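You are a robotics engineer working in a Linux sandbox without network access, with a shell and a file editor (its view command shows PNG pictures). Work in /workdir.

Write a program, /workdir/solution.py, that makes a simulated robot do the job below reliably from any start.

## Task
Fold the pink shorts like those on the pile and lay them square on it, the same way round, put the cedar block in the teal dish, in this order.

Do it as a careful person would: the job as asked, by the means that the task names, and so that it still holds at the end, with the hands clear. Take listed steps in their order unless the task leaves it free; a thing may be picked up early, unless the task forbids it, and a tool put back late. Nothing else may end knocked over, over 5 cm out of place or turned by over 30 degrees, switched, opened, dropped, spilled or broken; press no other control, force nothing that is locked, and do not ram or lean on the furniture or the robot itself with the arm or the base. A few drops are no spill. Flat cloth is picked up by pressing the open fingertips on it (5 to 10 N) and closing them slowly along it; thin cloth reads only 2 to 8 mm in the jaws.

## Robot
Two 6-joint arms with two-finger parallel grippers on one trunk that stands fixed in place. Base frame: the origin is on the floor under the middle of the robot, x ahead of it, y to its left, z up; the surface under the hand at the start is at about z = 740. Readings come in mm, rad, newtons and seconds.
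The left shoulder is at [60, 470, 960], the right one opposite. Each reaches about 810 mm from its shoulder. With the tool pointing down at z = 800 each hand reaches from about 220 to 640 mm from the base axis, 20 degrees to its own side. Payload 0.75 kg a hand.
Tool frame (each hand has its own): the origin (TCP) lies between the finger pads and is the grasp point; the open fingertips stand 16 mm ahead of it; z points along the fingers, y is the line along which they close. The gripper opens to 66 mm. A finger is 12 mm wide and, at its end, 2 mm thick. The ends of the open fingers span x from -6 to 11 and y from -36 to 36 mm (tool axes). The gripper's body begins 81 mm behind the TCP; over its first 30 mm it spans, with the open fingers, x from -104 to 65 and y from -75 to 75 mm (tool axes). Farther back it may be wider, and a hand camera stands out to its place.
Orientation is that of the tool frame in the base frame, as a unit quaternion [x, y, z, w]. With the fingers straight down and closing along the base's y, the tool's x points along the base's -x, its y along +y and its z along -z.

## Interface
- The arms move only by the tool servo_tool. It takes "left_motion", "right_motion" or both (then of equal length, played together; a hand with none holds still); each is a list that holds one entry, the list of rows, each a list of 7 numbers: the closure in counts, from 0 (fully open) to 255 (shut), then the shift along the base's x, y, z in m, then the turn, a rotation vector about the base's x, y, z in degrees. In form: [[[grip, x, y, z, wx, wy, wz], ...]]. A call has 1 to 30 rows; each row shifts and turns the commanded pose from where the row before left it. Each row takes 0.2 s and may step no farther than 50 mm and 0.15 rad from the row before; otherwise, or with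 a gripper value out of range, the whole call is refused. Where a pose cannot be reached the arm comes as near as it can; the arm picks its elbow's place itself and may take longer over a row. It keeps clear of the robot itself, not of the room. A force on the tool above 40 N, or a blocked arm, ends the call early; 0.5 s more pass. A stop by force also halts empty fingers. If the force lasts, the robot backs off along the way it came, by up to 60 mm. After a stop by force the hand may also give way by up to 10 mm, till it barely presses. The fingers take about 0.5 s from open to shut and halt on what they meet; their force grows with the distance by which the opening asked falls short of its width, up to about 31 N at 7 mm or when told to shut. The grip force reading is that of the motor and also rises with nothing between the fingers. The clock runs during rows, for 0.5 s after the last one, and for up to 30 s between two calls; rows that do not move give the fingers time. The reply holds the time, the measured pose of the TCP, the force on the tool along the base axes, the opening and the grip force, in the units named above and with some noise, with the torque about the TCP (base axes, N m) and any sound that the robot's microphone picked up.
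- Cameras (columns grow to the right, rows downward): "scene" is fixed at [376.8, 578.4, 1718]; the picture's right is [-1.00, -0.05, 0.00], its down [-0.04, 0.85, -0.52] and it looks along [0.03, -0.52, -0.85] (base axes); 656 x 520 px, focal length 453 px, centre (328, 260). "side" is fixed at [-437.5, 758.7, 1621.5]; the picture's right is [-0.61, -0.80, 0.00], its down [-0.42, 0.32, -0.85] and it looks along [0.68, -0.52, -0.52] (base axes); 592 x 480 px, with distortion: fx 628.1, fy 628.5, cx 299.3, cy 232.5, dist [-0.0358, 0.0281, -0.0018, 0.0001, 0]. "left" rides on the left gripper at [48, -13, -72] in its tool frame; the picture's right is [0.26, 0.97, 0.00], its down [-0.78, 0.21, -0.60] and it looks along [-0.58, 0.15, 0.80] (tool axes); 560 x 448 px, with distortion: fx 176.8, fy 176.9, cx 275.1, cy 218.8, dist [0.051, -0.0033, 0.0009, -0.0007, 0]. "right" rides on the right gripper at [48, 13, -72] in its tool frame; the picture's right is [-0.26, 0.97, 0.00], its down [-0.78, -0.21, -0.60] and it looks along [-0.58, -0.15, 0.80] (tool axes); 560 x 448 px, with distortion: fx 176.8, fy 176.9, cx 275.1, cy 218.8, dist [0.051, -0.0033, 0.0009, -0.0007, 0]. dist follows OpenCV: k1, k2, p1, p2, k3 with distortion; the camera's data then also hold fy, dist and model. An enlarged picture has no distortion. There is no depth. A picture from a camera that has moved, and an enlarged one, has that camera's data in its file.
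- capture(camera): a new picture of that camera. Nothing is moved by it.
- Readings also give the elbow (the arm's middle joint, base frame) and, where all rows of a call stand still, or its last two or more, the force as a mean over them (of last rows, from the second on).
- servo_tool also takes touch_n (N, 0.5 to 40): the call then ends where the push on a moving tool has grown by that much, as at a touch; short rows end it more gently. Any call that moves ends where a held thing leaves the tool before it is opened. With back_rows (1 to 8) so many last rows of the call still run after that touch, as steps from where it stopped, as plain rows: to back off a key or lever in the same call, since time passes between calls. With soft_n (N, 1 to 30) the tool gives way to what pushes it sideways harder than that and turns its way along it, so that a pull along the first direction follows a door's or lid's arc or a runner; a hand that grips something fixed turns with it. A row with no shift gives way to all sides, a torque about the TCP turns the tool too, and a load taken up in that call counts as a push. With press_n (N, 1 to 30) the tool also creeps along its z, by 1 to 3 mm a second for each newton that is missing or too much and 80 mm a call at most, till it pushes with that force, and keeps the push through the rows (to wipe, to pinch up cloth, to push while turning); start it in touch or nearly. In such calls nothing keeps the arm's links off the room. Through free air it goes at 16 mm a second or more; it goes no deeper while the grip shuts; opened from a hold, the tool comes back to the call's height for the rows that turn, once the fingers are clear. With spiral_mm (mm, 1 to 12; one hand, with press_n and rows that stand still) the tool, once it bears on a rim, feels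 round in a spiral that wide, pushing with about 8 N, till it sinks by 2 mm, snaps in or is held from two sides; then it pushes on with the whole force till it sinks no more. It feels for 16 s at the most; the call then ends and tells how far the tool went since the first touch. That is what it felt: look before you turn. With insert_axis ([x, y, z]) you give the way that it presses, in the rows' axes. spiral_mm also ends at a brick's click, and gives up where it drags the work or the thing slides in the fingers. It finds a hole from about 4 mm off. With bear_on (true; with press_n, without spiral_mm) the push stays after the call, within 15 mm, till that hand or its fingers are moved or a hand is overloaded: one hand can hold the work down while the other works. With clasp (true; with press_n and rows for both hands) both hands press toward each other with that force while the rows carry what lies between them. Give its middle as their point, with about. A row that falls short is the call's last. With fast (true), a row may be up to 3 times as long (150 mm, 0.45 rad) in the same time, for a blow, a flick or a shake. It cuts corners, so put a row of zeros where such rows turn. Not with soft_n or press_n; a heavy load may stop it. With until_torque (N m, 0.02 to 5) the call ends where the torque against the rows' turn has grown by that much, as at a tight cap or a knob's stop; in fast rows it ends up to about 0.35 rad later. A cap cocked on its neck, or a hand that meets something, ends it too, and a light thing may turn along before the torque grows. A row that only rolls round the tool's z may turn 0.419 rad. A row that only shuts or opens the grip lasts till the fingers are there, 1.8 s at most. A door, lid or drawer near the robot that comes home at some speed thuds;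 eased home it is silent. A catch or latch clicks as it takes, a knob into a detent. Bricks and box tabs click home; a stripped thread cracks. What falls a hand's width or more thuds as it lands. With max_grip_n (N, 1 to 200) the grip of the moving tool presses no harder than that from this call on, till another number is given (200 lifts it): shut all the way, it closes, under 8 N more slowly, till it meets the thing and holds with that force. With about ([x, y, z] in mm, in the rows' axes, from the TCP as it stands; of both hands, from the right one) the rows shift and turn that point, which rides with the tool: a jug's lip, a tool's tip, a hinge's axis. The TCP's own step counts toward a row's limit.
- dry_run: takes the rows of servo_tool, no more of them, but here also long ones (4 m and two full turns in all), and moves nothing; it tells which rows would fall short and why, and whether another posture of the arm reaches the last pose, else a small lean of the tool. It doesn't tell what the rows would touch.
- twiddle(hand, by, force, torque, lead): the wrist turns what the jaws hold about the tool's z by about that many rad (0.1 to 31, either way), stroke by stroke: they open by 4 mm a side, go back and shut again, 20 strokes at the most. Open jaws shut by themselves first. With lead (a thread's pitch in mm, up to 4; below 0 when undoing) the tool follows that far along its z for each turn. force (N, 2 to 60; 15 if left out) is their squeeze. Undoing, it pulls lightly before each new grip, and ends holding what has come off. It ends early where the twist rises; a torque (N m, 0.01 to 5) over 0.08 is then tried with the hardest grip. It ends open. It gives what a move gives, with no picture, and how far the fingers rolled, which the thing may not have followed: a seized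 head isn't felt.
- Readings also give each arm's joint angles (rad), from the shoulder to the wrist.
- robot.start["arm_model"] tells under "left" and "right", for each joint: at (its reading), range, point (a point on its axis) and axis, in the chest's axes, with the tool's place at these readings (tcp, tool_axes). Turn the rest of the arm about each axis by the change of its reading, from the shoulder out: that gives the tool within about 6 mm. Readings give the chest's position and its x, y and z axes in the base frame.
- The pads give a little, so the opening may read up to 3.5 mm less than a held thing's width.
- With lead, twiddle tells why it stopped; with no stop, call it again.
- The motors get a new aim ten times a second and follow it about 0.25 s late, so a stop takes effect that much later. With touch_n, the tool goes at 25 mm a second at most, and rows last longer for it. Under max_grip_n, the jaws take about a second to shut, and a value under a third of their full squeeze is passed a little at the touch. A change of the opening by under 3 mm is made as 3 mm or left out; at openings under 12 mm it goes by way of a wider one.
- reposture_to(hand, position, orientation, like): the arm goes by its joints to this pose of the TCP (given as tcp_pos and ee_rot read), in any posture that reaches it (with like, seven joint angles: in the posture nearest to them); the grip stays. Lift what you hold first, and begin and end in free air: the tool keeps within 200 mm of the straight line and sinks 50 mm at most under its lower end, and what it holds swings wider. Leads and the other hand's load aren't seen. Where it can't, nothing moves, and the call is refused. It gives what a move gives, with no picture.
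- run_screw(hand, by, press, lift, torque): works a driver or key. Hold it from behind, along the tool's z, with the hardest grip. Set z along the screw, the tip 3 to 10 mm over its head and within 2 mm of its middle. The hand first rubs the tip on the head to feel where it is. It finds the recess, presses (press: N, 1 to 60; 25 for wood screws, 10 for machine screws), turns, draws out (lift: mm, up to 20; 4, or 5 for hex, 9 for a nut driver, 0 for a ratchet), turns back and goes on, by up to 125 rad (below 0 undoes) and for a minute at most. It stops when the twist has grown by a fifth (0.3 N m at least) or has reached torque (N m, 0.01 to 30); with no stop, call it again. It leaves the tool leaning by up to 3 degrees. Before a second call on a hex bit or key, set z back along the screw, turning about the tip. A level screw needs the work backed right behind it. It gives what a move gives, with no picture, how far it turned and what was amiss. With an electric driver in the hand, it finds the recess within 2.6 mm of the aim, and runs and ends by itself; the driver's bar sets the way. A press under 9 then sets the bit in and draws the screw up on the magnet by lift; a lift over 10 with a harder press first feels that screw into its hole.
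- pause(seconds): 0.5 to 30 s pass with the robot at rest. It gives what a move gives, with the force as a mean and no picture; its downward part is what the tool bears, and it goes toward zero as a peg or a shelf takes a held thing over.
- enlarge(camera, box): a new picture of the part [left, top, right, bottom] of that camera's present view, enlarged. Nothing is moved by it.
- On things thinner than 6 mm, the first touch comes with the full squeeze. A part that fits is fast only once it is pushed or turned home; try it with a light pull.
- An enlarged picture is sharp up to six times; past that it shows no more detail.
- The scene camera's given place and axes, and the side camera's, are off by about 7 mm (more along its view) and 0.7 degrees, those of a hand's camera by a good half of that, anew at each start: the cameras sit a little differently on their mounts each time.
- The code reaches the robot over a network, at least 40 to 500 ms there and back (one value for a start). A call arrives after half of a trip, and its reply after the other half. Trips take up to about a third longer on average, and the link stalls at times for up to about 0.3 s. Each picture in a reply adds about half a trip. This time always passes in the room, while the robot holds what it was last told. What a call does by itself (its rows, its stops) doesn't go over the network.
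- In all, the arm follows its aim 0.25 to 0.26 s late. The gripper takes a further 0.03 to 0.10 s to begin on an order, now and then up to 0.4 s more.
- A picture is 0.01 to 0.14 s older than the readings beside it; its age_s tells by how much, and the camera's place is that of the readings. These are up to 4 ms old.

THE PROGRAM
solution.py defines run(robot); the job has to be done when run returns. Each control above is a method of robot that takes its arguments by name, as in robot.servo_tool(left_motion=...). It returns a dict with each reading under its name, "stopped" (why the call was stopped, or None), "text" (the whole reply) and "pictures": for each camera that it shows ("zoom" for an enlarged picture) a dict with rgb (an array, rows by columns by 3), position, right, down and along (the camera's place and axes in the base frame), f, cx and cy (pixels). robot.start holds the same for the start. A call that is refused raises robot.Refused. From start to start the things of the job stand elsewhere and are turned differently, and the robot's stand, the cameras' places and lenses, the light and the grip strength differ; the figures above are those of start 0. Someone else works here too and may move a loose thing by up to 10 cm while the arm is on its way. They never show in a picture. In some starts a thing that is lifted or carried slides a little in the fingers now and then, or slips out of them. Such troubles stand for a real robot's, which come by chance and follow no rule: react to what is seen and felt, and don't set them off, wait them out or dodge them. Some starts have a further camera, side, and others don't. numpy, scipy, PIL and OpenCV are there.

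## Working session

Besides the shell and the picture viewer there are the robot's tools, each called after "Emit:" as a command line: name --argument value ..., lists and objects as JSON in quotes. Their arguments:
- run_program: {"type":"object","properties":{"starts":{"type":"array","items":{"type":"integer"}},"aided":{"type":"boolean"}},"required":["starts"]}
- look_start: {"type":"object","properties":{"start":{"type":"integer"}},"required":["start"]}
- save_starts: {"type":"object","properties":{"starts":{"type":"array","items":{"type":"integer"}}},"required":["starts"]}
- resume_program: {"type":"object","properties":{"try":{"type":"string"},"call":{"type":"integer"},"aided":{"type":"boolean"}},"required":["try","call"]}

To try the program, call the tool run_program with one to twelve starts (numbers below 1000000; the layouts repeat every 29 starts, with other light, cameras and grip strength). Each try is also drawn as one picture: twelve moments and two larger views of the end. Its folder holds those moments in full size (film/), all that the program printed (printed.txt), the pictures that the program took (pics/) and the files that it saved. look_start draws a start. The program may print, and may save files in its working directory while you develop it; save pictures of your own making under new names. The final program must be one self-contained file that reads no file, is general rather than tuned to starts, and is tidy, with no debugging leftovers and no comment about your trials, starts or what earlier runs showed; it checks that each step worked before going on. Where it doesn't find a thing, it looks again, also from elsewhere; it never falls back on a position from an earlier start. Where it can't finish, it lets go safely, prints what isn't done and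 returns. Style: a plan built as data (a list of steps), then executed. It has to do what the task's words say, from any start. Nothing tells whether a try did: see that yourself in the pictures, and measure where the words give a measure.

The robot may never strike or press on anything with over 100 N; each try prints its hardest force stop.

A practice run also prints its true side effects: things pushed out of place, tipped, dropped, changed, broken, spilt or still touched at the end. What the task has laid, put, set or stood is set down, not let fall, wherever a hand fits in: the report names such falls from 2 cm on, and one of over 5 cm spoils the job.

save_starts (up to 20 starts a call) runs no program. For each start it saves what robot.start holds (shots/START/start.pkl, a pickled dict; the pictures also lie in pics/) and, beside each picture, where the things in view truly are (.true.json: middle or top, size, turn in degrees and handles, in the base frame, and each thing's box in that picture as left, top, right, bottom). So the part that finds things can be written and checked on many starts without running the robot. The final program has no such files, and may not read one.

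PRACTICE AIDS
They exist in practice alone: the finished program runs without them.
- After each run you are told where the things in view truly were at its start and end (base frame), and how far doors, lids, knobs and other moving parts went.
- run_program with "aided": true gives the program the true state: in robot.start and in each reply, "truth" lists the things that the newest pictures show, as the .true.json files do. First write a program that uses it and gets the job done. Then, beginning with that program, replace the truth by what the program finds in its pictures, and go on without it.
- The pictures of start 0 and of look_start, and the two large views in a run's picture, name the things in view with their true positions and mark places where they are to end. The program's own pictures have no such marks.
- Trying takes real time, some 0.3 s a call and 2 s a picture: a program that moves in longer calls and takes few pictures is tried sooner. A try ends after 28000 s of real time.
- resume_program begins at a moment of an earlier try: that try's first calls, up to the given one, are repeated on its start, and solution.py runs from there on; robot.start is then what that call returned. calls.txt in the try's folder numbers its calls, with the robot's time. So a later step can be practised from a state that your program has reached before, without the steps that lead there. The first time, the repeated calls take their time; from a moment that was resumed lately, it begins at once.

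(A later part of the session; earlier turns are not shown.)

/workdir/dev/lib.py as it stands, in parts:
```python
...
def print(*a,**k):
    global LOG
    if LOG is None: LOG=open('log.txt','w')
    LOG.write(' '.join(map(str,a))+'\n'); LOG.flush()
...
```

```bash
cd /workdir; cat dev/p1.py; sed -n 1,200p dev/p2.py
```

```text
import re
from dataclasses import dataclass
from itertools import compress

import cv2
import numpy as np
from scipy.ndimage import map_coordinates
from scipy.optimize import least_squares
from scipy.spatial.transform import Rotation as Rot

TABLE = 740.0
UP = np.array([0.0, 0.0, 1.0])


def turn(degrees, axis=UP):
    return Rot.from_rotvec(np.radians(degrees) * np.asarray(axis))


def heading(vector):
    return float(np.degrees(np.arctan2(vector[1], vector[0])))


def at_height(point, z):
    return np.array([point[0], point[1], z], float)


@dataclass
class Frame:
    """A place on the table with its own axes: u leads away from the robot, v to the left."""
    x: float
    y: float
    yaw: float

    @property
    def u(self):
        return turn(self.yaw).apply([1.0, 0.0, 0.0])

    @property
    def v(self):
        return turn(self.yaw).apply([0.0, 1.0, 0.0])

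    def at(self, u, v, z=TABLE):
        return np.array([self.x, self.y, z]) + np.multiply.outer(u, self.u) + np.multiply.outer(v, self.v)

    def local(self, point):
        return (np.asarray(point)[..., :2] - [self.x, self.y]) @ np.array([self.u[:2], self.v[:2]]).T


# ---------------------------------------------------------------- pictures

# Hues are (log red/green, log blue/green), taken against that of the bare table.
WOOD_HUE = np.array([0.13, -0.27])
HUES = {"table": (0.0, 0.0), "pink": (0.35, 0.35), "blue": (-0.32, 0.47), "teal": (-0.62, 0.26),
        "cedar": (0.37, 0.0), "yellow": (0.12, -0.6), "robot": (-0.12, 0.25)}
LABEL = {name: index for index, name in enumerate(HUES)}


class Picture:
    """A picture with every pixel sorted by hue, and the camera that took it.

    A camera's error is a turn about the pivot (a rotation vector in degrees) and a shift in mm, in the base's axes.
    """

    def __init__(self, camera, data, error, pivot=None):
        self.camera = camera
        self.place = np.array(data["position"], float)
        self.pivot = self.place if pivot is None else pivot
        self.axes = np.array([data["right"], data["down"], data["along"]], float).T
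        self.focus = np.array([data["f"], data.get("fy", data["f"])])
        self.centre = np.array([data["cx"], data["cy"]])
        self.lens = data.get("dist", [0.0] * 5)
        self.error = np.array(error, float)
        self.tones = np.log(cv2.GaussianBlur(data["rgb"].astype(np.float32), (0, 0), 0.8) + 8)
        self.labels = self.sort_pixels()

    def pixels(self, points, error=None):
        error = self.error if error is None else error
        undone = (points - self.pivot - error[3:]) @ Rot.from_rotvec(error[:3], degrees=True).as_matrix()
        local = (undone + self.pivot - self.place) @ self.axes
        x, y = np.moveaxis(local[..., :2] / np.maximum(local[..., 2:], 1.0), -1, 0)
        k1, k2, p1, p2, k3 = self.lens
        r2 = np.minimum(x * x + y * y, 5.0)
        gain = 1 + r2 * (k1 + r2 * (k2 + r2 * k3))
        bent = [x * gain + 2 * p1 * x * y + p2 * (r2 + 2 * x * x), y * gain + p1 * (r2 + 2 * y * y) + 2 * p2 * x * y]
        return np.stack(bent, -1) * self.focus + self.centre

    @staticmethod
    def sample(image, pixels, outside):
        return map_coordinates(image, [pixels[..., 1], pixels[..., 0]], order=0, cval=outside)

    def labels_at(self, pixels):
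        return self.sample(self.labels, pixels, LABEL["robot"])

    def sort_pixels(self):
        red, green, blue = np.moveaxis(self.tones, -1, 0)
        hue = np.stack([red - green, blue - green], -1)
        x, y = np.mgrid[200:800:8, -560:560:8]
        top = self.pixels(np.stack([x, y, np.full_like(x, TABLE)], -1).reshape(-1, 3))
        seen = np.stack([self.sample(plane, top, np.nan) for plane in (hue[..., 0], hue[..., 1], green)], -1)
        wood = np.append(WOOD_HUE, np.log(170.0))
        for _ in range(3):
            like = (np.linalg.norm(seen[:, :2] - wood[:2], axis=1) < 0.15) & (seen[:, 2] > wood[2] - 0.6)
            if like.sum() > 50:
                wood = np.median(seen[like], axis=0)
        apart = np.linalg.norm(hue[..., None, :] - wood[:2] - np.array(list(HUES.values())), axis=-1)
        labels = apart.argmin(-1).astype(np.uint8)
        dim = np.isin(labels, (LABEL["table"], LABEL["yellow"])) & (green < wood[2] - 0.62)
        labels[dim | (np.max([red, green, blue], axis=0) < wood[2] - 1.35)] = LABEL["robot"]
        return labels


# ---------------------------------------------------------------- finding things

@dataclass
class Shape:
    """An outline in a thing's own frame: its corners (u, v, height) run clockwise, its sides reach down to foot.

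    Each bend is a function that gives the shift of the points for one unit of a further parameter, which lies about
    give away from its usual value.
    """
    colour: str
    corners: np.ndarray
    foot: float
    yaws: range
    bends: tuple = ()
    usual: tuple = ()
    give: float = 20.0

    def __post_init__(self):
        self.corners = np.array(self.corners, float)
        self.top = TABLE + self.corners[:, 2].max()
        points, normals = [], []
        for a, b in zip(self.corners, np.roll(self.corners, -1, axis=0)):
            count = max(1, int(np.linalg.norm(b - a) / 5))
            points += [a + (b - a) * (i + 0.5) / count for i in range(count)]
            normals += [np.cross(UP, b - a) / np.hypot(*(b - a)[:2])] * count
        self.points, self.normals = np.array(points), np.array(normals)

    def place(self, pose, points):
        """Own points (u, v, height) in the base frame; pose is x, y, yaw and the amounts of the bends."""
        points = np.array(points, float)
        u, v = own = points.T[:2]
        for amount, bend in zip(pose[3:], self.bends):
            du, dv = bend(*own)
            u, v = u + amount * du, v + amount * dv
        return Frame(*pose[:3]).at(u, v) + np.multiply.outer(points.T[2], UP)

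    def edges(self, pose, eye):
        """The points and normals of the silhouette as seen from eye."""
        points, normals = self.place(pose, self.points), turn(pose[2]).apply(self.normals)
        facing = np.clip(((eye - points) * normals).sum(1) / 20, 0, 1)
        points[:, 2] += facing * (TABLE + self.foot - points[:, 2])
        return points, normals


def evidence(pictures, points, colour):
    """For each point: 1 where all cameras that see it show this colour, -1 where none does, 0 where it is hidden."""
    labels = np.array([picture.labels_at(picture.pixels(points)) for picture in pictures])
    views = (labels != LABEL["robot"]).sum(0)
    return ((2 * (labels == LABEL[colour]).sum(0) - views) / np.maximum(views, 1)).astype(np.float32)


def pink_extent(pictures, frame, us, vs, z):
    """The last of the vs up to which the strip over us is pink."""
    points = frame.at(*np.meshgrid(us, vs), z)
    return vs[np.cumsum(evidence(pictures, points, "pink").mean(1)).argmax()]


def find_slit(picture, frame):
    """How far to the left of the frame's origin a thin line runs through the cloth along u, or None."""
    us, vs = np.arange(-40.0, 41.0, 2.0), np.arange(-54.0, 55.0)
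    best = (0.02, None)
    for slant in np.arange(-0.12, 0.13, 0.03):
        u, v = np.meshgrid(us, vs)
        pixels = picture.pixels(frame.at(u, v + slant * u, TABLE + 4)).astype(np.float32)
        tones = cv2.remap(picture.tones, pixels[..., 0], pixels[..., 1], cv2.INTER_LINEAR)
        left, middle, right = tones[16:], tones[8:-8], tones[:-16]
        apart = np.linalg.norm(middle - (left + right) / 2, axis=-1) - np.linalg.norm(left - right, axis=-1) / 2
        score = np.median(apart, axis=1)
        if score.max() > best[0]:
            best = (score.max(), vs[8 + score.argmax()])
    note("slit", best[0] * 100, best[1] if best[1] is not None else 999)
    return best[1]


def rough_pose(shape, pictures, near=None):
    """The best match of the filled outline with the table seen from above, and its share of a full match."""
    size = np.linalg.norm(shape.corners[:, :2], axis=1).max()
    cell = 5.0 if size > 100 else 2.5
    x, y = np.mgrid[50:900:cell, -850:700:cell]
    seen = evidence(pictures, np.stack([x, y, np.full_like(x, shape.top)], -1), shape.colour)
    allowed = np.hypot(x - near[0], y - near[1]) < near[2] if near else x > 0
    half = int(size / cell) + 6
    bent = list(shape.usual) or [0.0] * len(shape.bends)
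    best = (-2.0, None)
    for yaw in shape.yaws:
        corners = shape.place([0, 0, yaw, *bent], shape.corners)[:, 1::-1] / cell + half
        inside = cv2.fillPoly(np.zeros((2 * half + 1,) * 2, np.float32), [corners.round().astype(np.int32)], 1)
        kernel = 2 * inside - cv2.dilate(inside, np.ones((9, 9)))
        match = cv2.filter2D(seen, -1, kernel / np.abs(kernel).sum(), borderType=cv2.BORDER_CONSTANT)
        index = np.unravel_index(np.where(allowed, match, -1).argmax(), match.shape)
        if match[index] > best[0]:
            best = (match[index], [x[index], y[index], yaw, *bent])
    return np.array(best[1]), best[0]


def edge_hits(picture, shape, pose, window):
    """For each point of the outline, the nearest pixel on its normal, within window mm, where the colour ends."""
    points, normals = shape.edges(pose, picture.place)
    origin = picture.pixels(points)
    along = picture.pixels(points + np.cross(normals, UP)) - origin
    out = along[:, ::-1] * [1, -1]
    out /= np.linalg.norm(out, axis=1, keepdims=True) + 1e-9
    outward = ((picture.pixels(points + normals) - origin) * out).sum(1)
    out *= np.sign(outward)[:, None]
    steps = np.arange(-70, 70, 0.5)
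    labels = picture.labels_at(origin[:, None] + steps[:, None] * out[:, None])
    own, hidden = labels == LABEL[shape.colour], labels == LABEL["robot"]
    ends = own[:, :-12] & own[:, 4:-8] & ~own[:, 5:-7] & ~own[:, 12:] & ~hidden[:, 12:]
    offsets = steps[4:-8] + 0.25
    away = np.where(ends, np.abs(offsets), np.inf)
    found = away.min(1) < np.maximum(window * np.abs(outward), 2.0)
    return found, (origin + offsets[away.argmin(1)][:, None] * out)[found], out[found], np.abs(outward)[found]


def fit_outline(shape, pose, pictures, doubts, windows):
    """Fit the pose and each camera's error to the edges. Returns the pose and the share of the outline that was met."""
    size, expected = len(pose), [picture.error.copy() for picture in pictures]
    spread = np.concatenate([np.repeat(doubt, 3) for doubt in doubts])
    state = np.concatenate([pose, np.zeros(len(spread))])
    loose = np.array([200.0, 200.0, 45.0] + [shape.give] * len(shape.bends))
    for window in windows:
        hits = [edge_hits(picture, shape, state[:size], window) for picture in pictures]

        def misses(guess):
            parts = [(guess[:size] - pose) / loose, guess[size:] / spread]
            for i, (picture, (found, pixels, out, scale)) in enumerate(zip(pictures, hits)):
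                points = shape.edges(guess[:size], picture.place)[0][found]
                error = expected[i] + guess[size + 6 * i:size + 6 * i + 6]
                miss = ((picture.pixels(points, error) - pixels) * out).sum(1) / np.hypot(1.0, scale * window / 5)
                parts.append(0.4 * np.sign(miss) * np.sqrt(np.log1p(miss * miss)))
            return np.concatenate(parts)

        state = least_squares(misses, state, x_scale=np.concatenate([np.ones(size), spread]), max_nfev=12).x
        for i, picture in enumerate(pictures):
            picture.error = expected[i] + state[size + 6 * i:size + 6 * i + 6]
    return state[:size], np.any([hit[0] for hit in hits], axis=0).mean()


def raised(corners, height):
    return np.column_stack([corners, np.broadcast_to(height, len(corners))])


def rectangle(length, width, height):
    return raised(np.array([(-1, -1), (-1, 1), (1, 1), (1, -1)]) * [length / 2, width / 2], height)


# The shorts' frame has its origin in the middle of the waistband; the legs lie toward -u.
LENGTH = 480.0
LEFT_HALF = np.array([(0, 36), (0, 317), (172, 301), (192, 286), (220, 285), (262, 277), (325, 258), (398, 224),
                      (441, 199), (480, 197)], float) - [LENGTH, 0]
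RIGHT_HALF = LEFT_HALF[::-1] * [1, -1]
CROTCH = np.array([(160, -20), (176, -16), (187, -9), (192, 0), (187, 9), (176, 16), (160, 20)], float) - [LENGTH, 0]
FLAT = raised(np.vstack([LEFT_HALF, RIGHT_HALF, CROTCH]), 5)

SHORTS = Shape("pink", FLAT, 3, range(-30, 31, 3))
JOINED = Shape("pink", raised(np.vstack([LEFT_HALF, RIGHT_HALF]), 5), 3, range(-30, 31, 3),
               usual=(42, 9, 0, -7), give=3.5, bends=(
    lambda u, v: (-np.abs(v) / LENGTH, np.sign(v) * u / LENGTH),       # the halves swing in about the waistband
    lambda u, v: (0 * u, np.sign(v) * np.minimum(u / 192 + 1.5, 0)),   # the legs shear inward
    lambda u, v: (0 * u, (u / LENGTH) ** 2),                           # the whole is bowed sideways
    lambda u, v: (v / 317, 0 * u)))                                    # one half lies ahead of the other
HALVED = Shape("pink", raised(np.vstack([RIGHT_HALF[:-1], [(-LENGTH, -30), (0, 0)]]), 16), 3, range(-30, 31, 3),
               usual=(-7, -11, -26, -2), bends=(
    lambda u, v: (0 * u, (v > -35) * (1 + u / LENGTH)),                # the fold's edge at the waistband
    lambda u, v: (0 * u, (v > -35) * -u / LENGTH),                     # and at the hem
    lambda u, v: ((u / LENGTH + 0.5) * (1 + v / 250), 0 * u),          # the length along the fold
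    lambda u, v: ((u / LENGTH + 0.5) * -v / 250, 0 * u)))              # and along the side seam
PILE_SIZE, PILE_TOP = np.array([278.0, 317.0]), TABLE + 32
PILE = Shape("blue", [(-135, -120, 28), (-135, 152, 32), (134, 152, 32), (134, -36, 32), (95, -39, 30), (63, -58, 26),
                      (63, -135, 20), (50, -138, 20), (50, -151, 18), (-67, -137, 20)], 17, range(-30, 31, 3))
BLOCK = Shape("cedar", rectangle(55, 36, 22), 0, range(-90, 90, 6))
DISH = Shape("teal", rectangle(108, 108, 22), 12, range(-45, 45, 6))


# ---------------------------------------------------------------- arms

LEFT, RIGHT = HANDS = ("left", "right")
SHOULDER = {LEFT: np.array([60.0, 470.0, 960.0]), RIGHT: np.array([60.0, -470.0, 960.0])}
UPPER_ARM, FOREARM, WRIST_TO_TIP, TCP_TO_TIP, OPEN = 305.8, 300.0, 215.7, 16.0, 66.0


def attitude(yaw=0.0, lean=0.0):
    """Fingers down and closing across the heading yaw, their tips leaning toward it."""
    return turn(yaw) * turn(-lean, [0.0, 1.0, 0.0]) * Rot.from_quat([0, 1, 0, 0])


def posture(hand, tip, along):
    """The elbow and the wrist, from the shoulder, and the directions of the forearm and of the elbow's hinge."""
    wrist = tip - WRIST_TO_TIP * along - SHOULDER[hand]
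    span, swing = np.linalg.norm(wrist, axis=-1), np.arctan2(wrist[..., 1], wrist[..., 0])
    spread = np.clip((UPPER_ARM ** 2 + span ** 2 - FOREARM ** 2) / (2 * UPPER_ARM * span), -1, 1)
    drop = np.arccos(wrist[..., 2] / span) - np.arccos(spread)
    elbow = UPPER_ARM * np.stack([np.sin(drop) * np.cos(swing), np.sin(drop) * np.sin(swing), np.cos(drop)], -1)
    forearm = (wrist - elbow) / np.linalg.norm(wrist - elbow, axis=-1, keepdims=True)
    return elbow, wrist, forearm, np.stack([-np.sin(swing), np.cos(swing), 0 * swing], -1)


def joint_effects(hand, tip, tool):
    """The turn (degrees) and the shift (mm) of the fingertips for one degree of each joint, as columns."""
    along = tool.apply(UP)
    elbow, wrist, forearm, side = posture(hand, tip, along)
    hinge = np.cross(forearm, along)
```

```bash
cd /workdir; sed -n 200,460p dev/p2.py; ls runs/043_start281; cat dev/lg.sh
```

```text
    hinge = np.cross(forearm, along)
    axes = np.array([UP, side, side, forearm, hinge / (np.linalg.norm(hinge) + 1e-6), along])
    levers = tip - SHOULDER[hand] - np.array([0 * UP, 0 * UP, elbow, wrist, wrist, wrist])
    return np.hstack([axes, np.radians(np.cross(axes, levers))]).T


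def room(hand, tip, tools):
    """How far, in mm or their like, the arm stays from its limits for each tool attitude (as matrices).

    A nearly straight wrist counts as a limit, as it may flip over.
    """
    def dot(a, b):
        return (a * b).sum(-1)

    along = tools[..., 2]
    elbow, wrist, forearm, side = posture(hand, tip, along)
    drop = np.arccos(np.clip(elbow[..., 2] / UPPER_ARM, -1, 1))
    bend = np.arccos(np.clip(dot(forearm, along), -1, 1))
    twist = np.arctan2(dot(along, side), dot(along, np.cross(side, forearm)))
    hinge = np.cross(forearm, along)
    roll = np.arctan2(dot(np.cross(hinge, tools[..., 1]), along), dot(hinge, tools[..., 1]))
    return np.min([585 - np.linalg.norm(wrist, axis=-1), (1.4 - drop) * 300, (2.1 - bend) * 200, (bend - 0.27) * 200,
                   (1.9 - np.abs(twist)) * 100, (2.9 - np.abs(roll)) * 100], axis=0)


def within_reach(hand, tip, tool, cheap, dear, ratio=3.0, limits=(60, 45)):
    """The attitude tool, turned as little as it takes to reach tip: rather about the axis cheap than about dear."""
    a, b = np.mgrid[-limits[0]:limits[0] + 1:2.0, -limits[1]:limits[1] + 1:1.5].reshape(2, -1)
    tools = Rot.from_rotvec(np.outer(b, dear), degrees=True) * Rot.from_rotvec(np.outer(a, cheap), degrees=True) * tool
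    lack = np.maximum(0, 8 - room(hand, tip, tools.as_matrix()))
    return tools[np.argmin(np.hypot(a, ratio * b) + 10 * lack)]


def reachable(hand, tip, tool):
    return tip, within_reach(hand, tip, tool, np.array([1.0, 0, 0]), np.array([0, 1.0, 0]), ratio=1.0)


class Arms:
    """Moves the fingertips. A waypoint maps hands to (tip, attitude) or (tip, attitude, opening).

    A hand lies off its read pose by an error (a turn and a shift): what the offsets of its joints bring about in that
    posture, and a rest that its camera has shown at the last sighting.
    """

    def __init__(self, robot):
        self.robot, self.reading = robot, robot.start
        self.offsets = {hand: np.zeros(6) for hand in HANDS}
        self.rest = {hand: np.zeros(6) for hand in HANDS}
        self.opening = {hand: OPEN for hand in HANDS}
        self.sent = {hand: self.read(hand) for hand in HANDS}

    def read(self, hand):
        tool = Rot.from_quat(self.reading[hand + "_ee_rot"])
        return self.reading[hand + "_tcp_pos"] + tool.apply(TCP_TO_TIP * UP), tool

    def calibrate(self, hand, error):
        """Find the joints' offsets: the wrist's are large, and the others make up for them in front of the robot."""
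        ahead = joint_effects(hand, np.array([400, 200 * np.sign(SHOULDER[hand][1]), TABLE]), attitude())[3:]
        basis = np.vstack([-np.linalg.solve(ahead[:, :3], ahead[:, 3:]), np.eye(3)])
        weights = 1 / np.repeat([0.6, 5.0], 3)
        effects = weights[:, None] * joint_effects(hand, *self.read(hand)) @ basis
        self.offsets[hand] = basis @ np.linalg.solve(effects.T @ effects + np.eye(3) / 2.3 ** 2, effects.T @ (weights * error))

    def joint_error(self, hand, pose=None):
        return joint_effects(hand, *(pose or self.read(hand))) @ self.offsets[hand]

    def true(self, hand, pose):
        error = self.joint_error(hand, pose) + self.rest[hand]
        return pose[0] + error[3:], Rot.from_rotvec(error[:3], degrees=True) * pose[1]

    def as_read(self, hand, tip, tool):
        pose = (tip, tool)
        for _ in range(4):
            true_tip, true_tool = self.true(hand, pose)
            pose = (pose[0] + tip - true_tip, pose[1] * true_tool.inv() * tool)
        return pose

    def tip(self, hand):
        return self.true(hand, self.read(hand))[0]

    def aim(self, hand):
        return self.true(hand, self.sent[hand])

    def width(self, hand):
        return self.reading[hand + "_grip_width"]

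    def shifted(self, hands, shift):
        return {hand: (self.aim(hand)[0] + shift, self.aim(hand)[1]) for hand in hands}

    def lifted(self, hands, shift):
        return {hand: reachable(hand, *point) for hand, point in self.shifted(hands, shift).items()}

    def holding(self, hands, least=1.0):
        return all(self.width(hand) > least for hand in hands)

    def states(self, way, step):
        """The commanded tip, attitude and opening of each hand, row by row."""
        now = {hand: (*self.sent[hand], self.opening[hand]) for hand in HANDS if any(hand in point for point in way)}
        for point in way:
            goal = {**now, **{hand: (*point[hand], now[hand][2])[:3] for hand in point}}
            turns = {hand: (goal[hand][1] * now[hand][1].inv()).as_rotvec() for hand in now}
            count = int(np.ceil(max(1, *(np.linalg.norm(goal[hand][0] - now[hand][0]) / step for hand in now),
                                    *(np.linalg.norm(turns[hand]) / 0.14 for hand in now))))
            for share in np.arange(1, count + 1) / count:
                yield {hand: (tip + share * (goal[hand][0] - tip), Rot.from_rotvec(share * turns[hand]) * tool,
                              opening + share * (goal[hand][2] - opening)) for hand, (tip, tool, opening) in now.items()}
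            now = goal

    def rows(self, states):
        """The arguments of servo_tool that lead through these states."""
        rows = {hand: [] for hand in states[0]}
        for state in states:
            for hand, (tip, tool, opening) in state.items():
                last_tip, last_tool = self.sent[hand]
                shift = tip - last_tip - tool.apply(TCP_TO_TIP * UP) + last_tool.apply(TCP_TO_TIP * UP)
                rows[hand].append([float(np.clip(255 * (1 - opening / OPEN), 0, 255)), *(shift / 1000).tolist(),
                                   *(tool * last_tool.inv()).as_rotvec(degrees=True).tolist()])
                self.sent[hand] = (tip, tool)
        return {hand + "_motion": [rows[hand]] for hand in rows}

    def move(self, *way, step=46.0, **options):
        """Go through the waypoints. Returns whether the hands got to the last one."""
        way = [{hand: (*self.as_read(hand, tip, tool), *opening) for hand, (tip, tool, *opening) in point.items()} for point in way]
        missed = 0.0
        while way and missed < 20:
            states = list(self.states(way, step))
            self.reading = self.robot.servo_tool(**self.rows(states[:30]), **options)
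            short = re.findall(r"(left|right) hand out of reach.*?row (\d+).*?short by ([\d.]+) mm and ([\d.]+)", self.reading["text"])
            done = int(short[0][1]) if short else min(30, len(states))
            for hand, (tip, tool, opening) in states[done - 1].items():
                self.sent[hand], self.opening[hand] = (tip, tool), opening
            if self.reading["stopped"]:
                self.sent.update({hand: self.read(hand) for hand in states[0]})
                return False
            for hand, _, gap, angle in short:       # the command stays where the arm could get to
                (tip, tool), (read_tip, read_tool) = self.sent[hand], self.read(hand)
                share = min(1.0, float(gap) / (np.linalg.norm(read_tip - tip) + 1e-6))
                self.sent[hand] = (tip + share * (read_tip - tip), read_tool if float(angle) else tool)
                missed += float(gap) + 100 * float(angle)
            way = states[done:]
        return missed < 20

    def travel(self, point):
        """Go to a waypoint in free air; a wound-up arm that can't is first brought back into its starting posture."""
        start = self.robot.start
        if self.move(point):
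            return True
        for hand in point:
            if np.linalg.norm(self.tip(hand) - point[hand][0]) > 35:
                self.reading = self.robot.reposture_to(hand=hand, position=start[hand + "_tcp_pos"],
                                                       orientation=start[hand + "_ee_rot"], like=start[hand + "_joint angles"])
                self.sent[hand] = self.read(hand)
        return self.move(point)

    def grip(self, hands, opening, **options):
        return self.move({hand: (*self.aim(hand), opening) for hand in hands}, **options)

    def settle(self, point):
        """Take out most of what the soft joints trail sideways behind this waypoint; returns it so corrected."""
        return {hand: (tip + 0.8 * (tip - self.tip(hand)) * [1, 1, 0], *rest) for hand, (tip, *rest) in point.items()}

    def press(self, spots, depth):
        """Come down on the spots (waypoints for the fingertips) till the soft joints have given way by depth."""
        def above(point, height):
            return {hand: (tip + (height + heel(tool)) * UP, tool, *rest) for hand, (tip, tool, *rest) in point.items()}

        def heel(tool):
            return max(tool.apply([-11.0, 0.0, 0.0])[2], tool.apply([6.0, 0.0, 0.0])[2])

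        if not self.move(above(spots, 50), above(spots, 12)):
            return False
        depths = {hand: depth + np.clip(self.tip(hand)[2] - self.aim(hand)[0][2] - 4, 0, 6) for hand in spots}
        spots = self.settle(spots)
        self.move(above(spots, 3), above(spots, -depth / 2), above(spots, -depth))
        for _ in range(3):
            lacks = {hand: depths[hand] + self.aim(hand)[0][2] - self.tip(hand)[2] for hand in spots}
            if max(lacks.values()) < 1.5:
                break
            self.move({hand: self.shifted([hand], -min(lack + 1, 7) * UP)[hand] for hand, lack in lacks.items() if lack > 0})
        return all(self.tip(hand)[2] < spots[hand][0][2] + 22 for hand in spots)

    def pinch(self, spots, depth, first=OPEN):
        """Gather flat cloth between the fingers; a part stroke to the opening first deepens the catch."""
        if not self.press(spots, depth):
            return False
        note("snap", "pressed")
        if first < OPEN:
            down, up = self.shifted(spots, 0), self.shifted(spots, 40 * UP)
            self.grip(spots, first)
            self.move(up, step=25)
            self.move({hand: (*up[hand], OPEN) for hand in spots})
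            self.move(down, step=15)
        self.grip(spots, 0.0, max_grip_n=28)
        note("snap", "shut")
        return True


class Eyes:
    """Finds things. The first survey learns each camera's error; each later one tells where the fingertips truly are."""

    def __init__(self, robot, arms):
        self.robot, self.arms = robot, arms
        self.fixed = [camera for camera in ("scene", "side") if camera in robot.start["pictures"]]
        self.errors = {camera: np.zeros(6) for camera in (*HANDS, *self.fixed)}
        self.pictures = []

    def picture(self, camera):
        data = self.robot.capture(camera=camera)["pictures"][camera]
        if camera in self.fixed:
            return Picture(camera, data, self.errors[camera])
        return Picture(camera, data, self.errors[camera] + self.arms.joint_error(camera), self.arms.read(camera)[0])

    def look(self, hands):
        return [self.picture(camera) for camera in (*hands, *self.fixed)]

    def calibrate(self, shape):
        pictures = self.look(HANDS)
        doubts = [(3.0, 5.0) if picture.camera in HANDS else (0.5, 5.0) for picture in pictures]
        pose, share = fit_outline(shape, rough_pose(shape, pictures)[0], pictures, doubts, (45, 30, 18, 10, 7))
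        if share < 0.7:
            return None
        self.errors = {picture.camera: picture.error for picture in pictures}
        for hand in HANDS:
            self.arms.calibrate(hand, self.errors[hand])
            self.errors[hand] = self.errors[hand] - self.arms.joint_error(hand)
        self.correct_hands(pictures)
        return pose

    def correct_hands(self, pictures):
        """What a hand's camera shows beyond the joints' offsets holds for that hand till the next sighting."""
        seen = {picture.camera: picture.error for picture in pictures}
        for hand in HANDS:
            self.arms.rest[hand] = (seen[hand] - self.arms.joint_error(hand)) * [1, 1, 1, 1, 1, 0] if hand in seen else np.zeros(6)

    def find(self, shape, pictures, near=None, least=0.5):
        """The pose of the shape in these pictures, or None."""
        pose, match = rough_pose(shape, pictures, near)
        doubts = [(0.7, 3.0) if picture.camera in HANDS else (0.1, 1.0) for picture in pictures]
        windows = (40, 25, 14, 8) if shape.colour == "pink" else (20, 12, 7)
        pose, share = fit_outline(shape, pose, pictures, doubts, windows)
        note("find", shape, pose, match, share, pictures)
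        return pose if match > 0.2 and share >= least else None

    def sight(self, shape, hands, near=None, least=0.5):
        """Find the shape, and learn from it where these hands truly are in their present posture."""
        self.pictures = self.look(hands)
        pose = self.find(shape, self.pictures, near, least)
        if pose is not None:
            self.correct_hands(self.pictures)
        return pose


def note(*args):
    pass


calls.txt
film
film.png
log.txt
pics
printed.txt
solution.py
state.json
# lg.sh RUN START FROM TO [width]
awk "/STEP $3/,/STEP $4/" /workdir/runs/$1_start$2/log.txt | sed -e 's/ M\[[^]]*\]//g' -e 's/ tilt=[^ ]*//g' -e 's/ g=[0-9.]*//g' -e 's/ t=[0-9.]*//' | cut -c1-${5:-220}
```

```bash
cd /workdir; sed -n 268,412p dev/p3.py
```

```text
    def push_aside(self, goal):
        """One push toward goal, on the place of the pile's side that also turns it as needed."""
        pile = self.pile
        way = np.array([goal.x - pile.x, goal.y - pile.y, goal.yaw - pile.yaw])
        way /= np.ceil(abs(way[1]) / LONGEST_PUSH)
        middle = Frame(0, 0, pile.yaw + way[2] / 2)
        ahead, across = middle.local(way)
        ahead, side = np.clip(ahead, *np.array([-0.45, 0.45]) * abs(across)), -np.sign(across)
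        end = Frame(*Frame(pile.x, pile.y, middle.yaw).at(ahead, across)[:2], pile.yaw + way[2])
        u = (PILE_GYRATION ** 2 * np.radians(way[2]) + side * 155 * ahead) / across
        u = np.clip(u, max(-85, 250 - pile.at(0, side * 155)[0]), 90 if side > 0 else 40)
        v = 170.0 if side > 0 else -10 + np.interp(u, PILE.corners[[0, -1, -2], 0], PILE.corners[[0, -1, -2], 1])
        note("n:", f"shove {np.round([pile.x, pile.y, pile.yaw], 1)} way {way.round(1)} u {u:.0f};")
        self.push(end, np.array([u, v]), 90 * side)

    def push_back(self, distance):
        """One push toward the robot, as near the middle of the pile's far side as the block leaves room."""
        pile, places = self.pile, np.arange(-25.0, 111.0)
        block = self.eyes.find(BLOCK, self.eyes.pictures)
        if block is not None and pile.local(block)[0] < 250:
            places = places[np.abs(places - pile.local(block)[1]) > 52]
        note("n:", f"back {distance:.0f} at {places[np.abs(places - 12).argmin()]};")
        self.push(Frame(*pile.at(-distance, 0)[:2], pile.yaw), np.array([163.0, places[np.abs(places - 12).argmin()]]), 0)

    def move_pile(self, goal, least_x=0.0, most_beyond=17.0):
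        """Push till the pile is at goal and all of it beyond least_x; only a zigzag takes it away from the robot."""
        for _ in range(7):
            pile, shape = self.pile, self.pile_shape
            beside, beyond = abs(goal.y - pile.y), max(0, pile.x - goal.x)
            if np.hypot(beside / 22, beyond / most_beyond) < 1:
                if shape.place([pile.x, pile.y, pile.yaw], shape.corners)[:, 0].min() > least_x:
                    return True
                self.push_aside(Frame(pile.x + 15, pile.y + 55, goal.yaw))
            elif beside > min(beyond, 22):
                self.push_aside(goal)
            else:
                self.push_back(beyond)
        return False

    def fetch_pile(self):
        """Slide the pile to where both hands reach over it."""
        self.see_pile(Frame(360, -460, 0))
        home = self.pile_home = self.pile_home or self.pile
        x = min(392, home.x + 0.25 * abs(home.y + 200))
        goal = Frame(x, 0, np.interp(x, [358, 392], [4, 10]))
        clear = goal.local(HALVED.place(self.shorts, HALVED.points))[:, 1].min() - 14 - PILE_SIZE[1] / 2
        goal.y = np.clip(clear / goal.v[1], -250, -200)
        note("goal", [goal.x, goal.y, goal.yaw])
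        return self.move_pile(goal)

    def return_pile(self):
        """Slide the pile back, leaving a gap between it and the robot's trunk."""
        home = self.pile_home
        if home is None:
            return True
        gap = np.clip(TRUNK + 162 - home.x, 0, 26)
        self.move_pile(Frame(home.x + gap, home.y - 7, home.yaw), TRUNK + 7, min(17, 38 - gap))
        return np.hypot(self.pile.x - home.x, self.pile.y - home.y) < 45 and abs(self.pile.yaw - home.yaw) < 25

    # ---- folding the shorts across, onto the pile

    @staticmethod
    def across(frame, tips, pitch=0.0):
        """The waypoint with both hands on a line across the frame, closing along its u."""
        tilt = turn(-pitch, frame.v)
        return {hand: (tip, within_reach(hand, tip, tilt * tool, frame.v, tilt.apply(frame.u), ratio=1.5))
                for hand, tool, tip in zip(HANDS, (attitude(frame.yaw - 90, 36), attitude(frame.yaw + 90)), tips)}

    def see_cross_line(self):
        """Find the line on which the halved shorts are to fold, and the two places on it that the hands will hold."""
        if not self.see_halved():
            return False
        shorts = Frame(*self.shorts[:3])
        self.fold_edge = shorts.local(HALVED.place(self.shorts, [(0, 0, 0), (CROSS, -17, 0)]))[:, 1]
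        slant = np.clip(self.fold_edge.max() / 7 - 2, -4, 1)         # swings the hem out to the pile's width
        self.line = Frame(*shorts.at(CROSS, 0)[:2], shorts.yaw + slant)
        self.holds = np.array([self.fold_edge[1] - 54, -240.0])
        return True

    def on_cross_line(self, z, pitch=0.0):
        return self.across(self.line, self.line.at(np.zeros(2), self.holds, z), pitch)

    def take_across(self):
        """Pinch the cross line with each hand that is still empty, and raise it to feel that both layers are held."""
        arms, line, spots = self.arms, self.line, self.on_cross_line(CLOTH)
        tip = spots[RIGHT][0]
        spots[RIGHT] = (tip, within_reach(RIGHT, tip, attitude(line.yaw + 90), line.u, line.v, ratio=9))
        empty = [arms.opening[hand] > 0 for hand in HANDS]
        if not arms.pinch({hand: spots[hand] for hand in compress(HANDS, empty)}, depth=10, first=PART_STROKE):
            raise Failed("the cross line of the shorts is out of reach")
        self.holds = np.where(empty, line.local([arms.tip(hand) for hand in HANDS])[:, 1] + [-1.5, 1.5], self.holds)
        arms.move(self.on_cross_line(785), step=25)
        note("snap", "test2")
        return arms.holding(HANDS, self.least_hold)

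    def loosen(self):
        """Lower the cross line again; a hand that holds too little lets go, to pinch farther in."""
        arms = self.arms
        weak = [not arms.holding([hand], self.least_hold) for hand in HANDS]
        arms.move(self.on_cross_line(CLOTH + 2), step=25)
        arms.grip(compress(HANDS, weak), OPEN)
        arms.move(arms.lifted(compress(HANDS, weak), 60 * UP))
        self.holds = self.holds + np.multiply(weak, [-14, 14])
        self.least_hold -= 1.2

    def raise_across(self):
        """Lift the cross line till both ends of the shorts hang down from it."""
        self.arms.move(self.on_cross_line(800), self.on_cross_line(1090 - RIDGE, 25), step=35)
        self.target, self.short = self.pile, STANDOFF
        self.holds = self.holds + (PILE_SIZE[1] - self.fold_edge.max()) / 2 + 7
        if not self.arms.holding(HANDS):
            raise Failed("the shorts slipped from the fingers")
        return True

    def over_pile(self, ahead, height, pitch, left_higher=0.0, opening=0.0):
        """The waypoint with the hands this far ahead of the end of their way, and this high over the pile."""
        tips = self.target.at(LET_GO + self.short + ahead, self.holds, PILE_TOP + height) + np.outer([left_higher, 0], UP)
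        return {hand: (*point, opening) for hand, point in self.across(self.target, tips, pitch).items()}

    def way_left(self, frame):
        return frame.local([self.arms.tip(hand) for hand in HANDS])[:, 0] - LET_GO

    def scan_side(self, scene, colour, side, stretch, heights):
        """Strips that run outward over one side of the pile: their places along it, and what the picture shows on them."""
        frame, half = Frame(self.pile.x, self.pile.y, self.pile.yaw + side), PILE_SIZE[abs(side) // 90 % 2] / 2
        z = PILE_TOP + np.interp(frame.local(scene.place)[0] - half, (-60, 60), heights)
        strips = np.arange(*stretch, 3)
        return strips, evidence([scene], frame.at(*np.meshgrid(half + OUTWARD, strips), z), colour)

    def follow_pile(self):
        """Allow for it if the shorts have dragged the top of the pile along."""
        blue = self.scan_side(self.eyes.look(())[0], "blue", 180, (-140, 111), (-2, -15))[1][:, OUTWARD > -35].cumsum(1)
        ends = OUTWARD[OUTWARD > -35][blue.argmax(1)][blue.max(1) > 12] + 4
        if len(ends) >= 8 and np.median(ends) > 11:
            dragged = 0.85 * np.median(ends)
            note("n:", f"dragged {dragged:.0f};")
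            self.pile = Frame(*self.pile.at(-dragged, 0)[:2], self.pile.yaw)
            self.pile_home = Frame(*self.pile_home.at(-dragged / 2, 0)[:2], self.pile_home.yaw)

    def see_offset(self):
        """The shift along u and v and the turn (rad) by which the held shorts lie off the pile.

        Their near edge is hidden, but the hands that hold it tell where it is.
        """
```

```bash
cd /workdir; grep -c "meet the other arm" runs/03[0-9]*/log.txt runs/04*/log.txt | grep -v ":0"; grep -h "meet the other arm" runs/03[4-9]*/log.txt runs/04*/log.txt | sed -e 's/ M\[[^]]*\]//g' -e 's/ tilt=[^ ]*//g' -e 's/ g=[0-9.]*//g' | cut -c1-420 | head -40
```

```text
runs/033_start49/log.txt:2
runs/043_start281/log.txt:4
40 take_middle:727 t=39.6 l[622,78,748] e[-7,-5,-35] F[14,-15,-6] w=5.8 a[0.4,0.8,-1.6] r[261,36,779] e[-13,-7,-115] F[9,22,-6] w=4.1 a[-6.4,-0.9,0.5] !! right hand out of reach, approached as far as the arm can: row 4 (row 4: the arm would meet the other arm; short by 25.0 mm and 0.017 rad)
46 spread_legs:742 t=41.3 l[622,79,748] e[0,1,14] F[9,-8,0] w=5.8 a[0.3,0.2,-0.4] !! left hand out of reach, approached as far as the arm can: row 1 (row 1: the arm would meet the other arm; short by 6.0 mm and 0.0 rad)
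47 spread_legs:742 t=42.1 l[622,79,748] e[0,0,14] F[11,-12,0] w=5.8 a[0.3,0.1,-0.5] !! left hand out of reach, approached as far as the arm can: row 1 (row 1: the arm would meet the other arm; short by 13.0 mm and 0.0 rad)
92 take_middle:727 t=94.0 l[608,91,761] e[-5,2,-22] F[14,-15,-8] w=4.7 a[0.9,1.2,-0.5] r[256,25,828] e[-4,-8,-66] F[1,3,-8] w=5.8 a[-1.7,-0.0,0.0] !! right hand out of reach, approached as far as the arm can: row 6 (row 6: the arm would meet the other arm; short by 19.0 mm and 0.017 rad)
```

```bash
cd /workdir; for s in 273 274 275 276 277 278 279 280 281 282 283 291; do grep -h "take_middle:727" runs/043_start$s/log.txt | cut -c1-330; done; head -12 runs/043_start281/log.txt | cut -c1-250; grep -h "meet the other arm" runs/033_start49/log.txt | cut -c1-420
```

```text
35 take_middle:727 t=48.9 l[623,81,759] e[-9,3,-23] F[18,-17,-8] w=4.6 g=33.1 M[0.24,0.11,0.09] a[1.0,1.3,-0.8] tilt=-1.2 r[276,28,875] e[1,-5,-20] F[4,5,-8] w=3.5 g=32.8 M[0.13,-0.28,-0.08] a[-1.8,0.9,-0.7] tilt=4.3 
40 take_middle:727 t=56.2 l[623,83,759] e[-7,2,-24] F[17,-15,-9] w=4.8 g=24.6 M[-0.14,-0.2,-0.2] a[1.1,1.1,-0.4] tilt=-1.0 r[276,37,872] e[1,-5,-23] F[3,5,-7] w=4.0 g=24.7 M[0.11,-0.21,-0.04] a[-2.8,0.0,-0.4] tilt=5.2 
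37 take_middle:727 t=38.9 l[631,79,760] e[-7,0,-22] F[16,-16,-10] w=4.9 g=30.5 M[-0.13,-0.21,-0.21] a[0.8,1.2,-0.8] tilt=0.6 r[283,25,871] e[1,-7,-24] F[2,2,-7] w=3.8 g=31.2 M[0.15,-0.22,0.0] a[-3.4,0.4,0.3] tilt=0.7 
46 take_middle:727 t=49.3 l[643,80,758] e[-8,2,-24] F[15,-13,-9] w=4.4 g=26.5 M[-0.21,0.02,-0.03] a[0.7,1.5,-0.7] tilt=0.4 r[318,23,872] e[0,-9,-23] F[2,3,-7] w=4.1 g=33.0 M[0.13,-0.2,0.06] a[-3.5,0.3,-0.2] tilt=0.5 
38 take_middle:727 t=39.9 l[618,77,758] e[-9,2,-24] F[7,-9,-9] w=4.5 g=32.8 M[-0.14,-0.11,-0.16] a[1.1,1.4,-0.6] tilt=1.0 r[271,37,874] e[2,-4,-21] F[4,9,-7] w=3.6 g=32.7 M[0.03,-0.16,-0.04] a[-2.1,0.5,-0.6] tilt=3.9 
50 take_middle:727 t=56.6 l[637,76,759] e[-8,2,-24] F[14,-13,-10] w=4.5 g=19.7 M[-0.12,-0.12,-0.18] a[0.6,1.6,-0.9] tilt=0.3 r[317,19,873] e[1,-8,-23] F[0,2,-7] w=4.2 g=20.1 M[0.13,-0.15,-0.04] a[-3.8,0.5,-0.2] tilt=-1.7 
36 take_middle:727 t=39.1 l[617,78,761] e[-7,3,-22] F[18,-17,-9] w=4.5 g=32.7 M[-0.16,-0.22,-0.16] a[0.7,1.4,-0.9] tilt=0.5 r[269,28,874] e[0,-6,-21] F[4,7,-7] w=3.9 g=32.9 M[0.14,-0.24,-0.06] a[-1.9,1.0,-0.7] tilt=4.3 
50 take_middle:727 t=56.5 l[631,66,760] e[-9,-1,-23] F[12,-14,-10] w=3.8 g=33.1 M[-0.22,-0.15,-0.19] a[0.8,1.6,-1.5] tilt=0.4 r[315,18,871] e[0,-9,-24] F[2,3,-8] w=3.5 g=33.5 M[0.22,-0.08,-0.03] a[-3.6,0.5,-0.4] tilt=-1.6 
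40 take_middle:727 t=39.6 l[622,78,748] e[-7,-5,-35] F[14,-15,-6] w=5.8 g=16.3 M[-0.19,-0.15,-0.15] a[0.4,0.8,-1.6] tilt=0.4 r[261,36,779] e[-13,-7,-115] F[9,22,-6] w=4.1 g=25.9 M[-0.17,-0.05,0.01] a[-6.4,-0.9,0.5] tilt=1.2 !! right hand out of reach, approached as far as the arm can: row 4 (row 4: the arm would meet the other a
92 take_middle:727 t=94.0 l[608,91,761] e[-5,2,-22] F[14,-15,-8] w=4.7 g=25.4 M[-0.1,-0.19,-0.17] a[0.9,1.2,-0.5] tilt=0.9 r[256,25,828] e[-4,-8,-66] F[1,3,-8] w=5.8 g=18.6 M[0.17,-0.25,0.0] a[-1.7,-0.0,0.0] tilt=4.2 !! right hand out of reach, approached as far as the arm can: row 6 (row 6: the arm would meet the other arm; sho
34 take_middle:727 t=39.4 l[623,88,759] e[-8,1,-22] F[17,-15,-9] w=5.6 g=27.2 M[-0.2,-0.23,-0.2] a[0.9,1.3,-0.8] tilt=-1.1 r[273,39,873] e[-1,-7,-23] F[3,5,-7] w=4.1 g=32.7 M[0.15,-0.17,0.01] a[-3.4,0.1,-0.3] tilt=4.5 
40 take_middle:727 t=42.1 l[620,93,761] e[-7,2,-22] F[15,-12,-9] w=5.1 g=28.2 M[-0.22,-0.08,-0.1] a[0.9,1.1,-0.7] tilt=0.8 r[271,60,873] e[0,-6,-22] F[0,1,-7] w=3.4 g=33.0 M[0.24,-0.24,-0.08] a[-1.9,0.5,-0.4] tilt=7.6 
47 take_middle:727 t=57.1 l[633,88,760] e[-7,3,-22] F[18,-18,-9] w=4.6 g=32.9 M[-0.12,-0.15,-0.17] a[0.6,1.4,-1.1] tilt=0.4 r[287,25,874] e[3,-7,-21] F[2,2,-8] w=3.5 g=29.3 M[0.07,-0.22,-0.02] a[-2.5,0.6,-0.3] tilt=3.6 
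T 0 False
STEP survey W=1
1 overlook:618 t=2.0 l[331,207,1053] e[1,-3,-7] F[4,-5,-2] w=66.1 g=0.1 M[-0.1,-0.22,0.03] a[0.5,0.5,-0.1] tilt=0.5 r[331,-208,1058] e[1,2,-2] F[-6,-5,-5] w=66.1 g=0.1 M[0.23,-0.11,0.03] a[-0.6,-0.1,0.1] tilt=-0.6 
6 travel:458 t=5.6 l[326,208,1060] e[1,-4,-3] F[7,-9,5] w=66.1 g=0.0 M[0.12,0.23,-0.01] a[0.0,0.8,-0.1] tilt=-0.0 
 FIND DISH [473.5,403.5,-18.7] err[0.5,-4.5,0.3] 0.83 0.8 l[0.3,-0.1,0.1,-0.2,0.4,0.9]off[-5,4,-3]
STEP clear_dish W=25
 CAL [668.7,34.6,0.2] [1,-5] left[-3.4,5.9,1.7,-5.0,3.2,-3.8] right[3.3,4.7,-1.9,-3.2,-4.6,2.0] scene[-0.5,-0.0,0.3,5.5,7.5,7.6] side[-0.0,0.1,-0.5,2.0,-4.9,1.4] [[2.1,0.6,-1.2,-6.1,1.8,0.2],[-1.8,0.5,-1.0,5.1,1.5,0.3]]
STEP centre_shorts W=25
10 slide:659 t=9.2 l[425,214,854] e[-5,1,2] F[-6,4,1] w=66.1 g=0.1 M[0.17,0.13,-0.03] a[-0.1,0.3,0.0] tilt=-0.1 r[430,-152,850] e[-1,-6,-2] F[-8,-8,2] w=66.1 g=0.1 M[-0.15,0.29,-0.09] a[-0.7,0.1,-0.1] tilt=-0.7 
11 press:482 t=10.3 l[430,213,758] e[0,-1,4] F[1,-1,4] w=66.1 g=0.1 M[0.15,0.1,0.0] a[-0.6,-0.3,-0.2] tilt=-0.6 r[430,-150,756] e[-1,-4,3] F[-2,-3,3] w=66.1 g=0.0 M[-0.21,0.2,-0.04] a[-0.5,-0.3,-0.1] tilt=-0.6 
12 press:486 t=11.5 l[431,214,741] e[0,-1,8] F[0,0,9] w=66.1 g=0.1 M[0.29,0.36,0.13] a[-0.7,-0.4,0.1] tilt=-0.6 r[433,-145,740] e[0,-2,7] F[-8,-9,13] w=65.7 g=0.0 M[0.05,0.4,-0.03] a[-0.3,-0.6,-0.0] tilt=-0.3 
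13 press:491 t=12.2 l[431,214,741] e[1,-1,10] F[-2,0,14] w=66.1 g=0.1 M[0.53,0.41,0.18] a[-0.8,-0.6,0.1] tilt=-0.8 r[433,-144,740] e[1,-1,10] F[-9,-8,17] w=65.7 g=0.1 M[0.02,0.45,-0.06] a[-0.1,-0.7,-0.0] tilt=-0.1 
92 spread_legs:642 t=92.2 l[592,43,790] e[252,-377,-230] F[15,-16,-8] w=66.0 g=0.0 M[0.05,-0.06,0.01] a[-2.6,-35.1,-15.0] tilt=0.4 !! left hand out of reach, approached as far as the arm can: row 3 (row 3: the arm would meet the other arm; short by 20.0 mm and 0.0 rad)
93 spread_legs:644 t=93.0 r[250,68,875] e[23,16,133] F[2,4,-5] w=3.3 g=32.7 M[0.2,-0.2,-0.07] a[5.2,-0.7,0.2] tilt=7.8 !! right hand out of reach, approached as far as the arm can: row 1 (row 1: the arm would meet the other arm; short by 22.0 mm and 0.017 rad)
```

View /workdir/runs/043_start281/film.png

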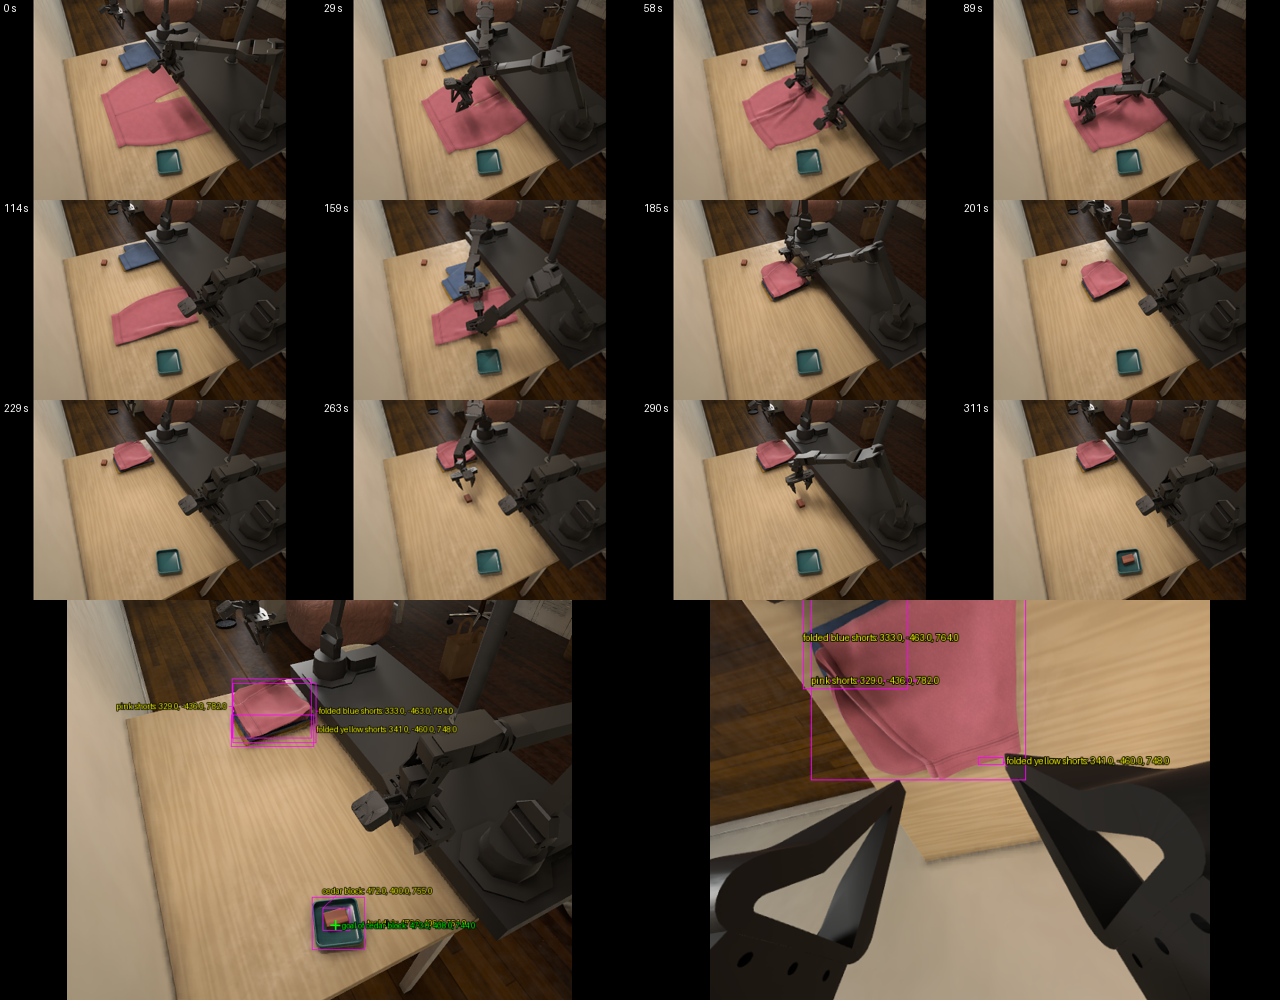

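```bash
cd /workdir; sed -n 34,44p runs/043_start281/calls.txt | cut -c1-900; cat solution.py | head -30
```

```text
34 35.4 s servo_tool
35 35.4 s capture
36 35.5 s capture
37 38.1 s servo_tool
38 38.1 s capture
39 38.2 s capture
40 39.6 s servo_tool
41 39.7 s capture
42 39.9 s capture
43 40.2 s capture
44 40.4 s capture
import sys; sys.path[:0]=['/workdir/dev','/workdir/dev/built']
import harness, sol1798334782 as m
def run(robot):
    START=harness.START; SPOIL=0; NOSIDE=False
    NOSIDE=START%3==0
    harness.log('T',SPOIL,NOSIDE)
    w=harness.install(m,robot)
    if NOSIDE: w.start=dict(w.start,pictures={k:v for k,v in w.start['pictures'].items() if k!='side'})
    if SPOIL:
        f=m.Job.middle_spots; n=[0]
        def g(near,far):
            n[0]+=1
            return f(near+[0,SPOIL*(n[0]==2),0],far)
        m.Job.middle_spots=staticmethod(g)
    m.run(w)
```

```bash
cd /workdir; cat > solution.py <<'EOF'
import numpy as np, re
def run(robot):
    r = robot.pause(seconds=0.5)
    print(r["text"][:1500])
    n = 7
    for name, rturn, lturn, rshift in [("none",(0,0,0),(0,0,0),(20,0,168)),("roll+10",(10,0,0),(0,0,0),(20,0,168)),("roll+20",(20,0,0),(0,0,0),(20,0,168)),
            ("pitch-8",(0,-8,0),(0,0,0),(20,0,168)),("pitch+8",(0,8,0),(0,0,0),(20,0,168)),("yaw-15",(0,0,-15),(0,0,0),(20,0,168)),("yaw+15",(0,0,15),(0,0,0),(20,0,168)),
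            ("lroll-10",(0,0,0),(-10,0,0),(20,0,168)),("lroll-20",(0,0,0),(-20,0,0),(20,0,168)),("roll+5",(5,0,0),(0,0,0),(20,0,168)),("noshift",(0,0,0),(0,0,0),(0,0,168))]:
        right = [[255, *(np.array(rshift)/1000/n).tolist(), *(np.array(rturn)/n).tolist()] for _ in range(n)]
        left = [[255, -0.010/n, 0, 0.049/n, *(np.array(lturn)/n).tolist()] for _ in range(n)]
        try:
            d = robot.dry_run(left_motion=[left], right_motion=[right])
            print(name, "::", d["text"][:700].replace("\n", " | "))
        except Exception as e:
            print(name, "refused", e)
EOF
```

```text
(no output)
```

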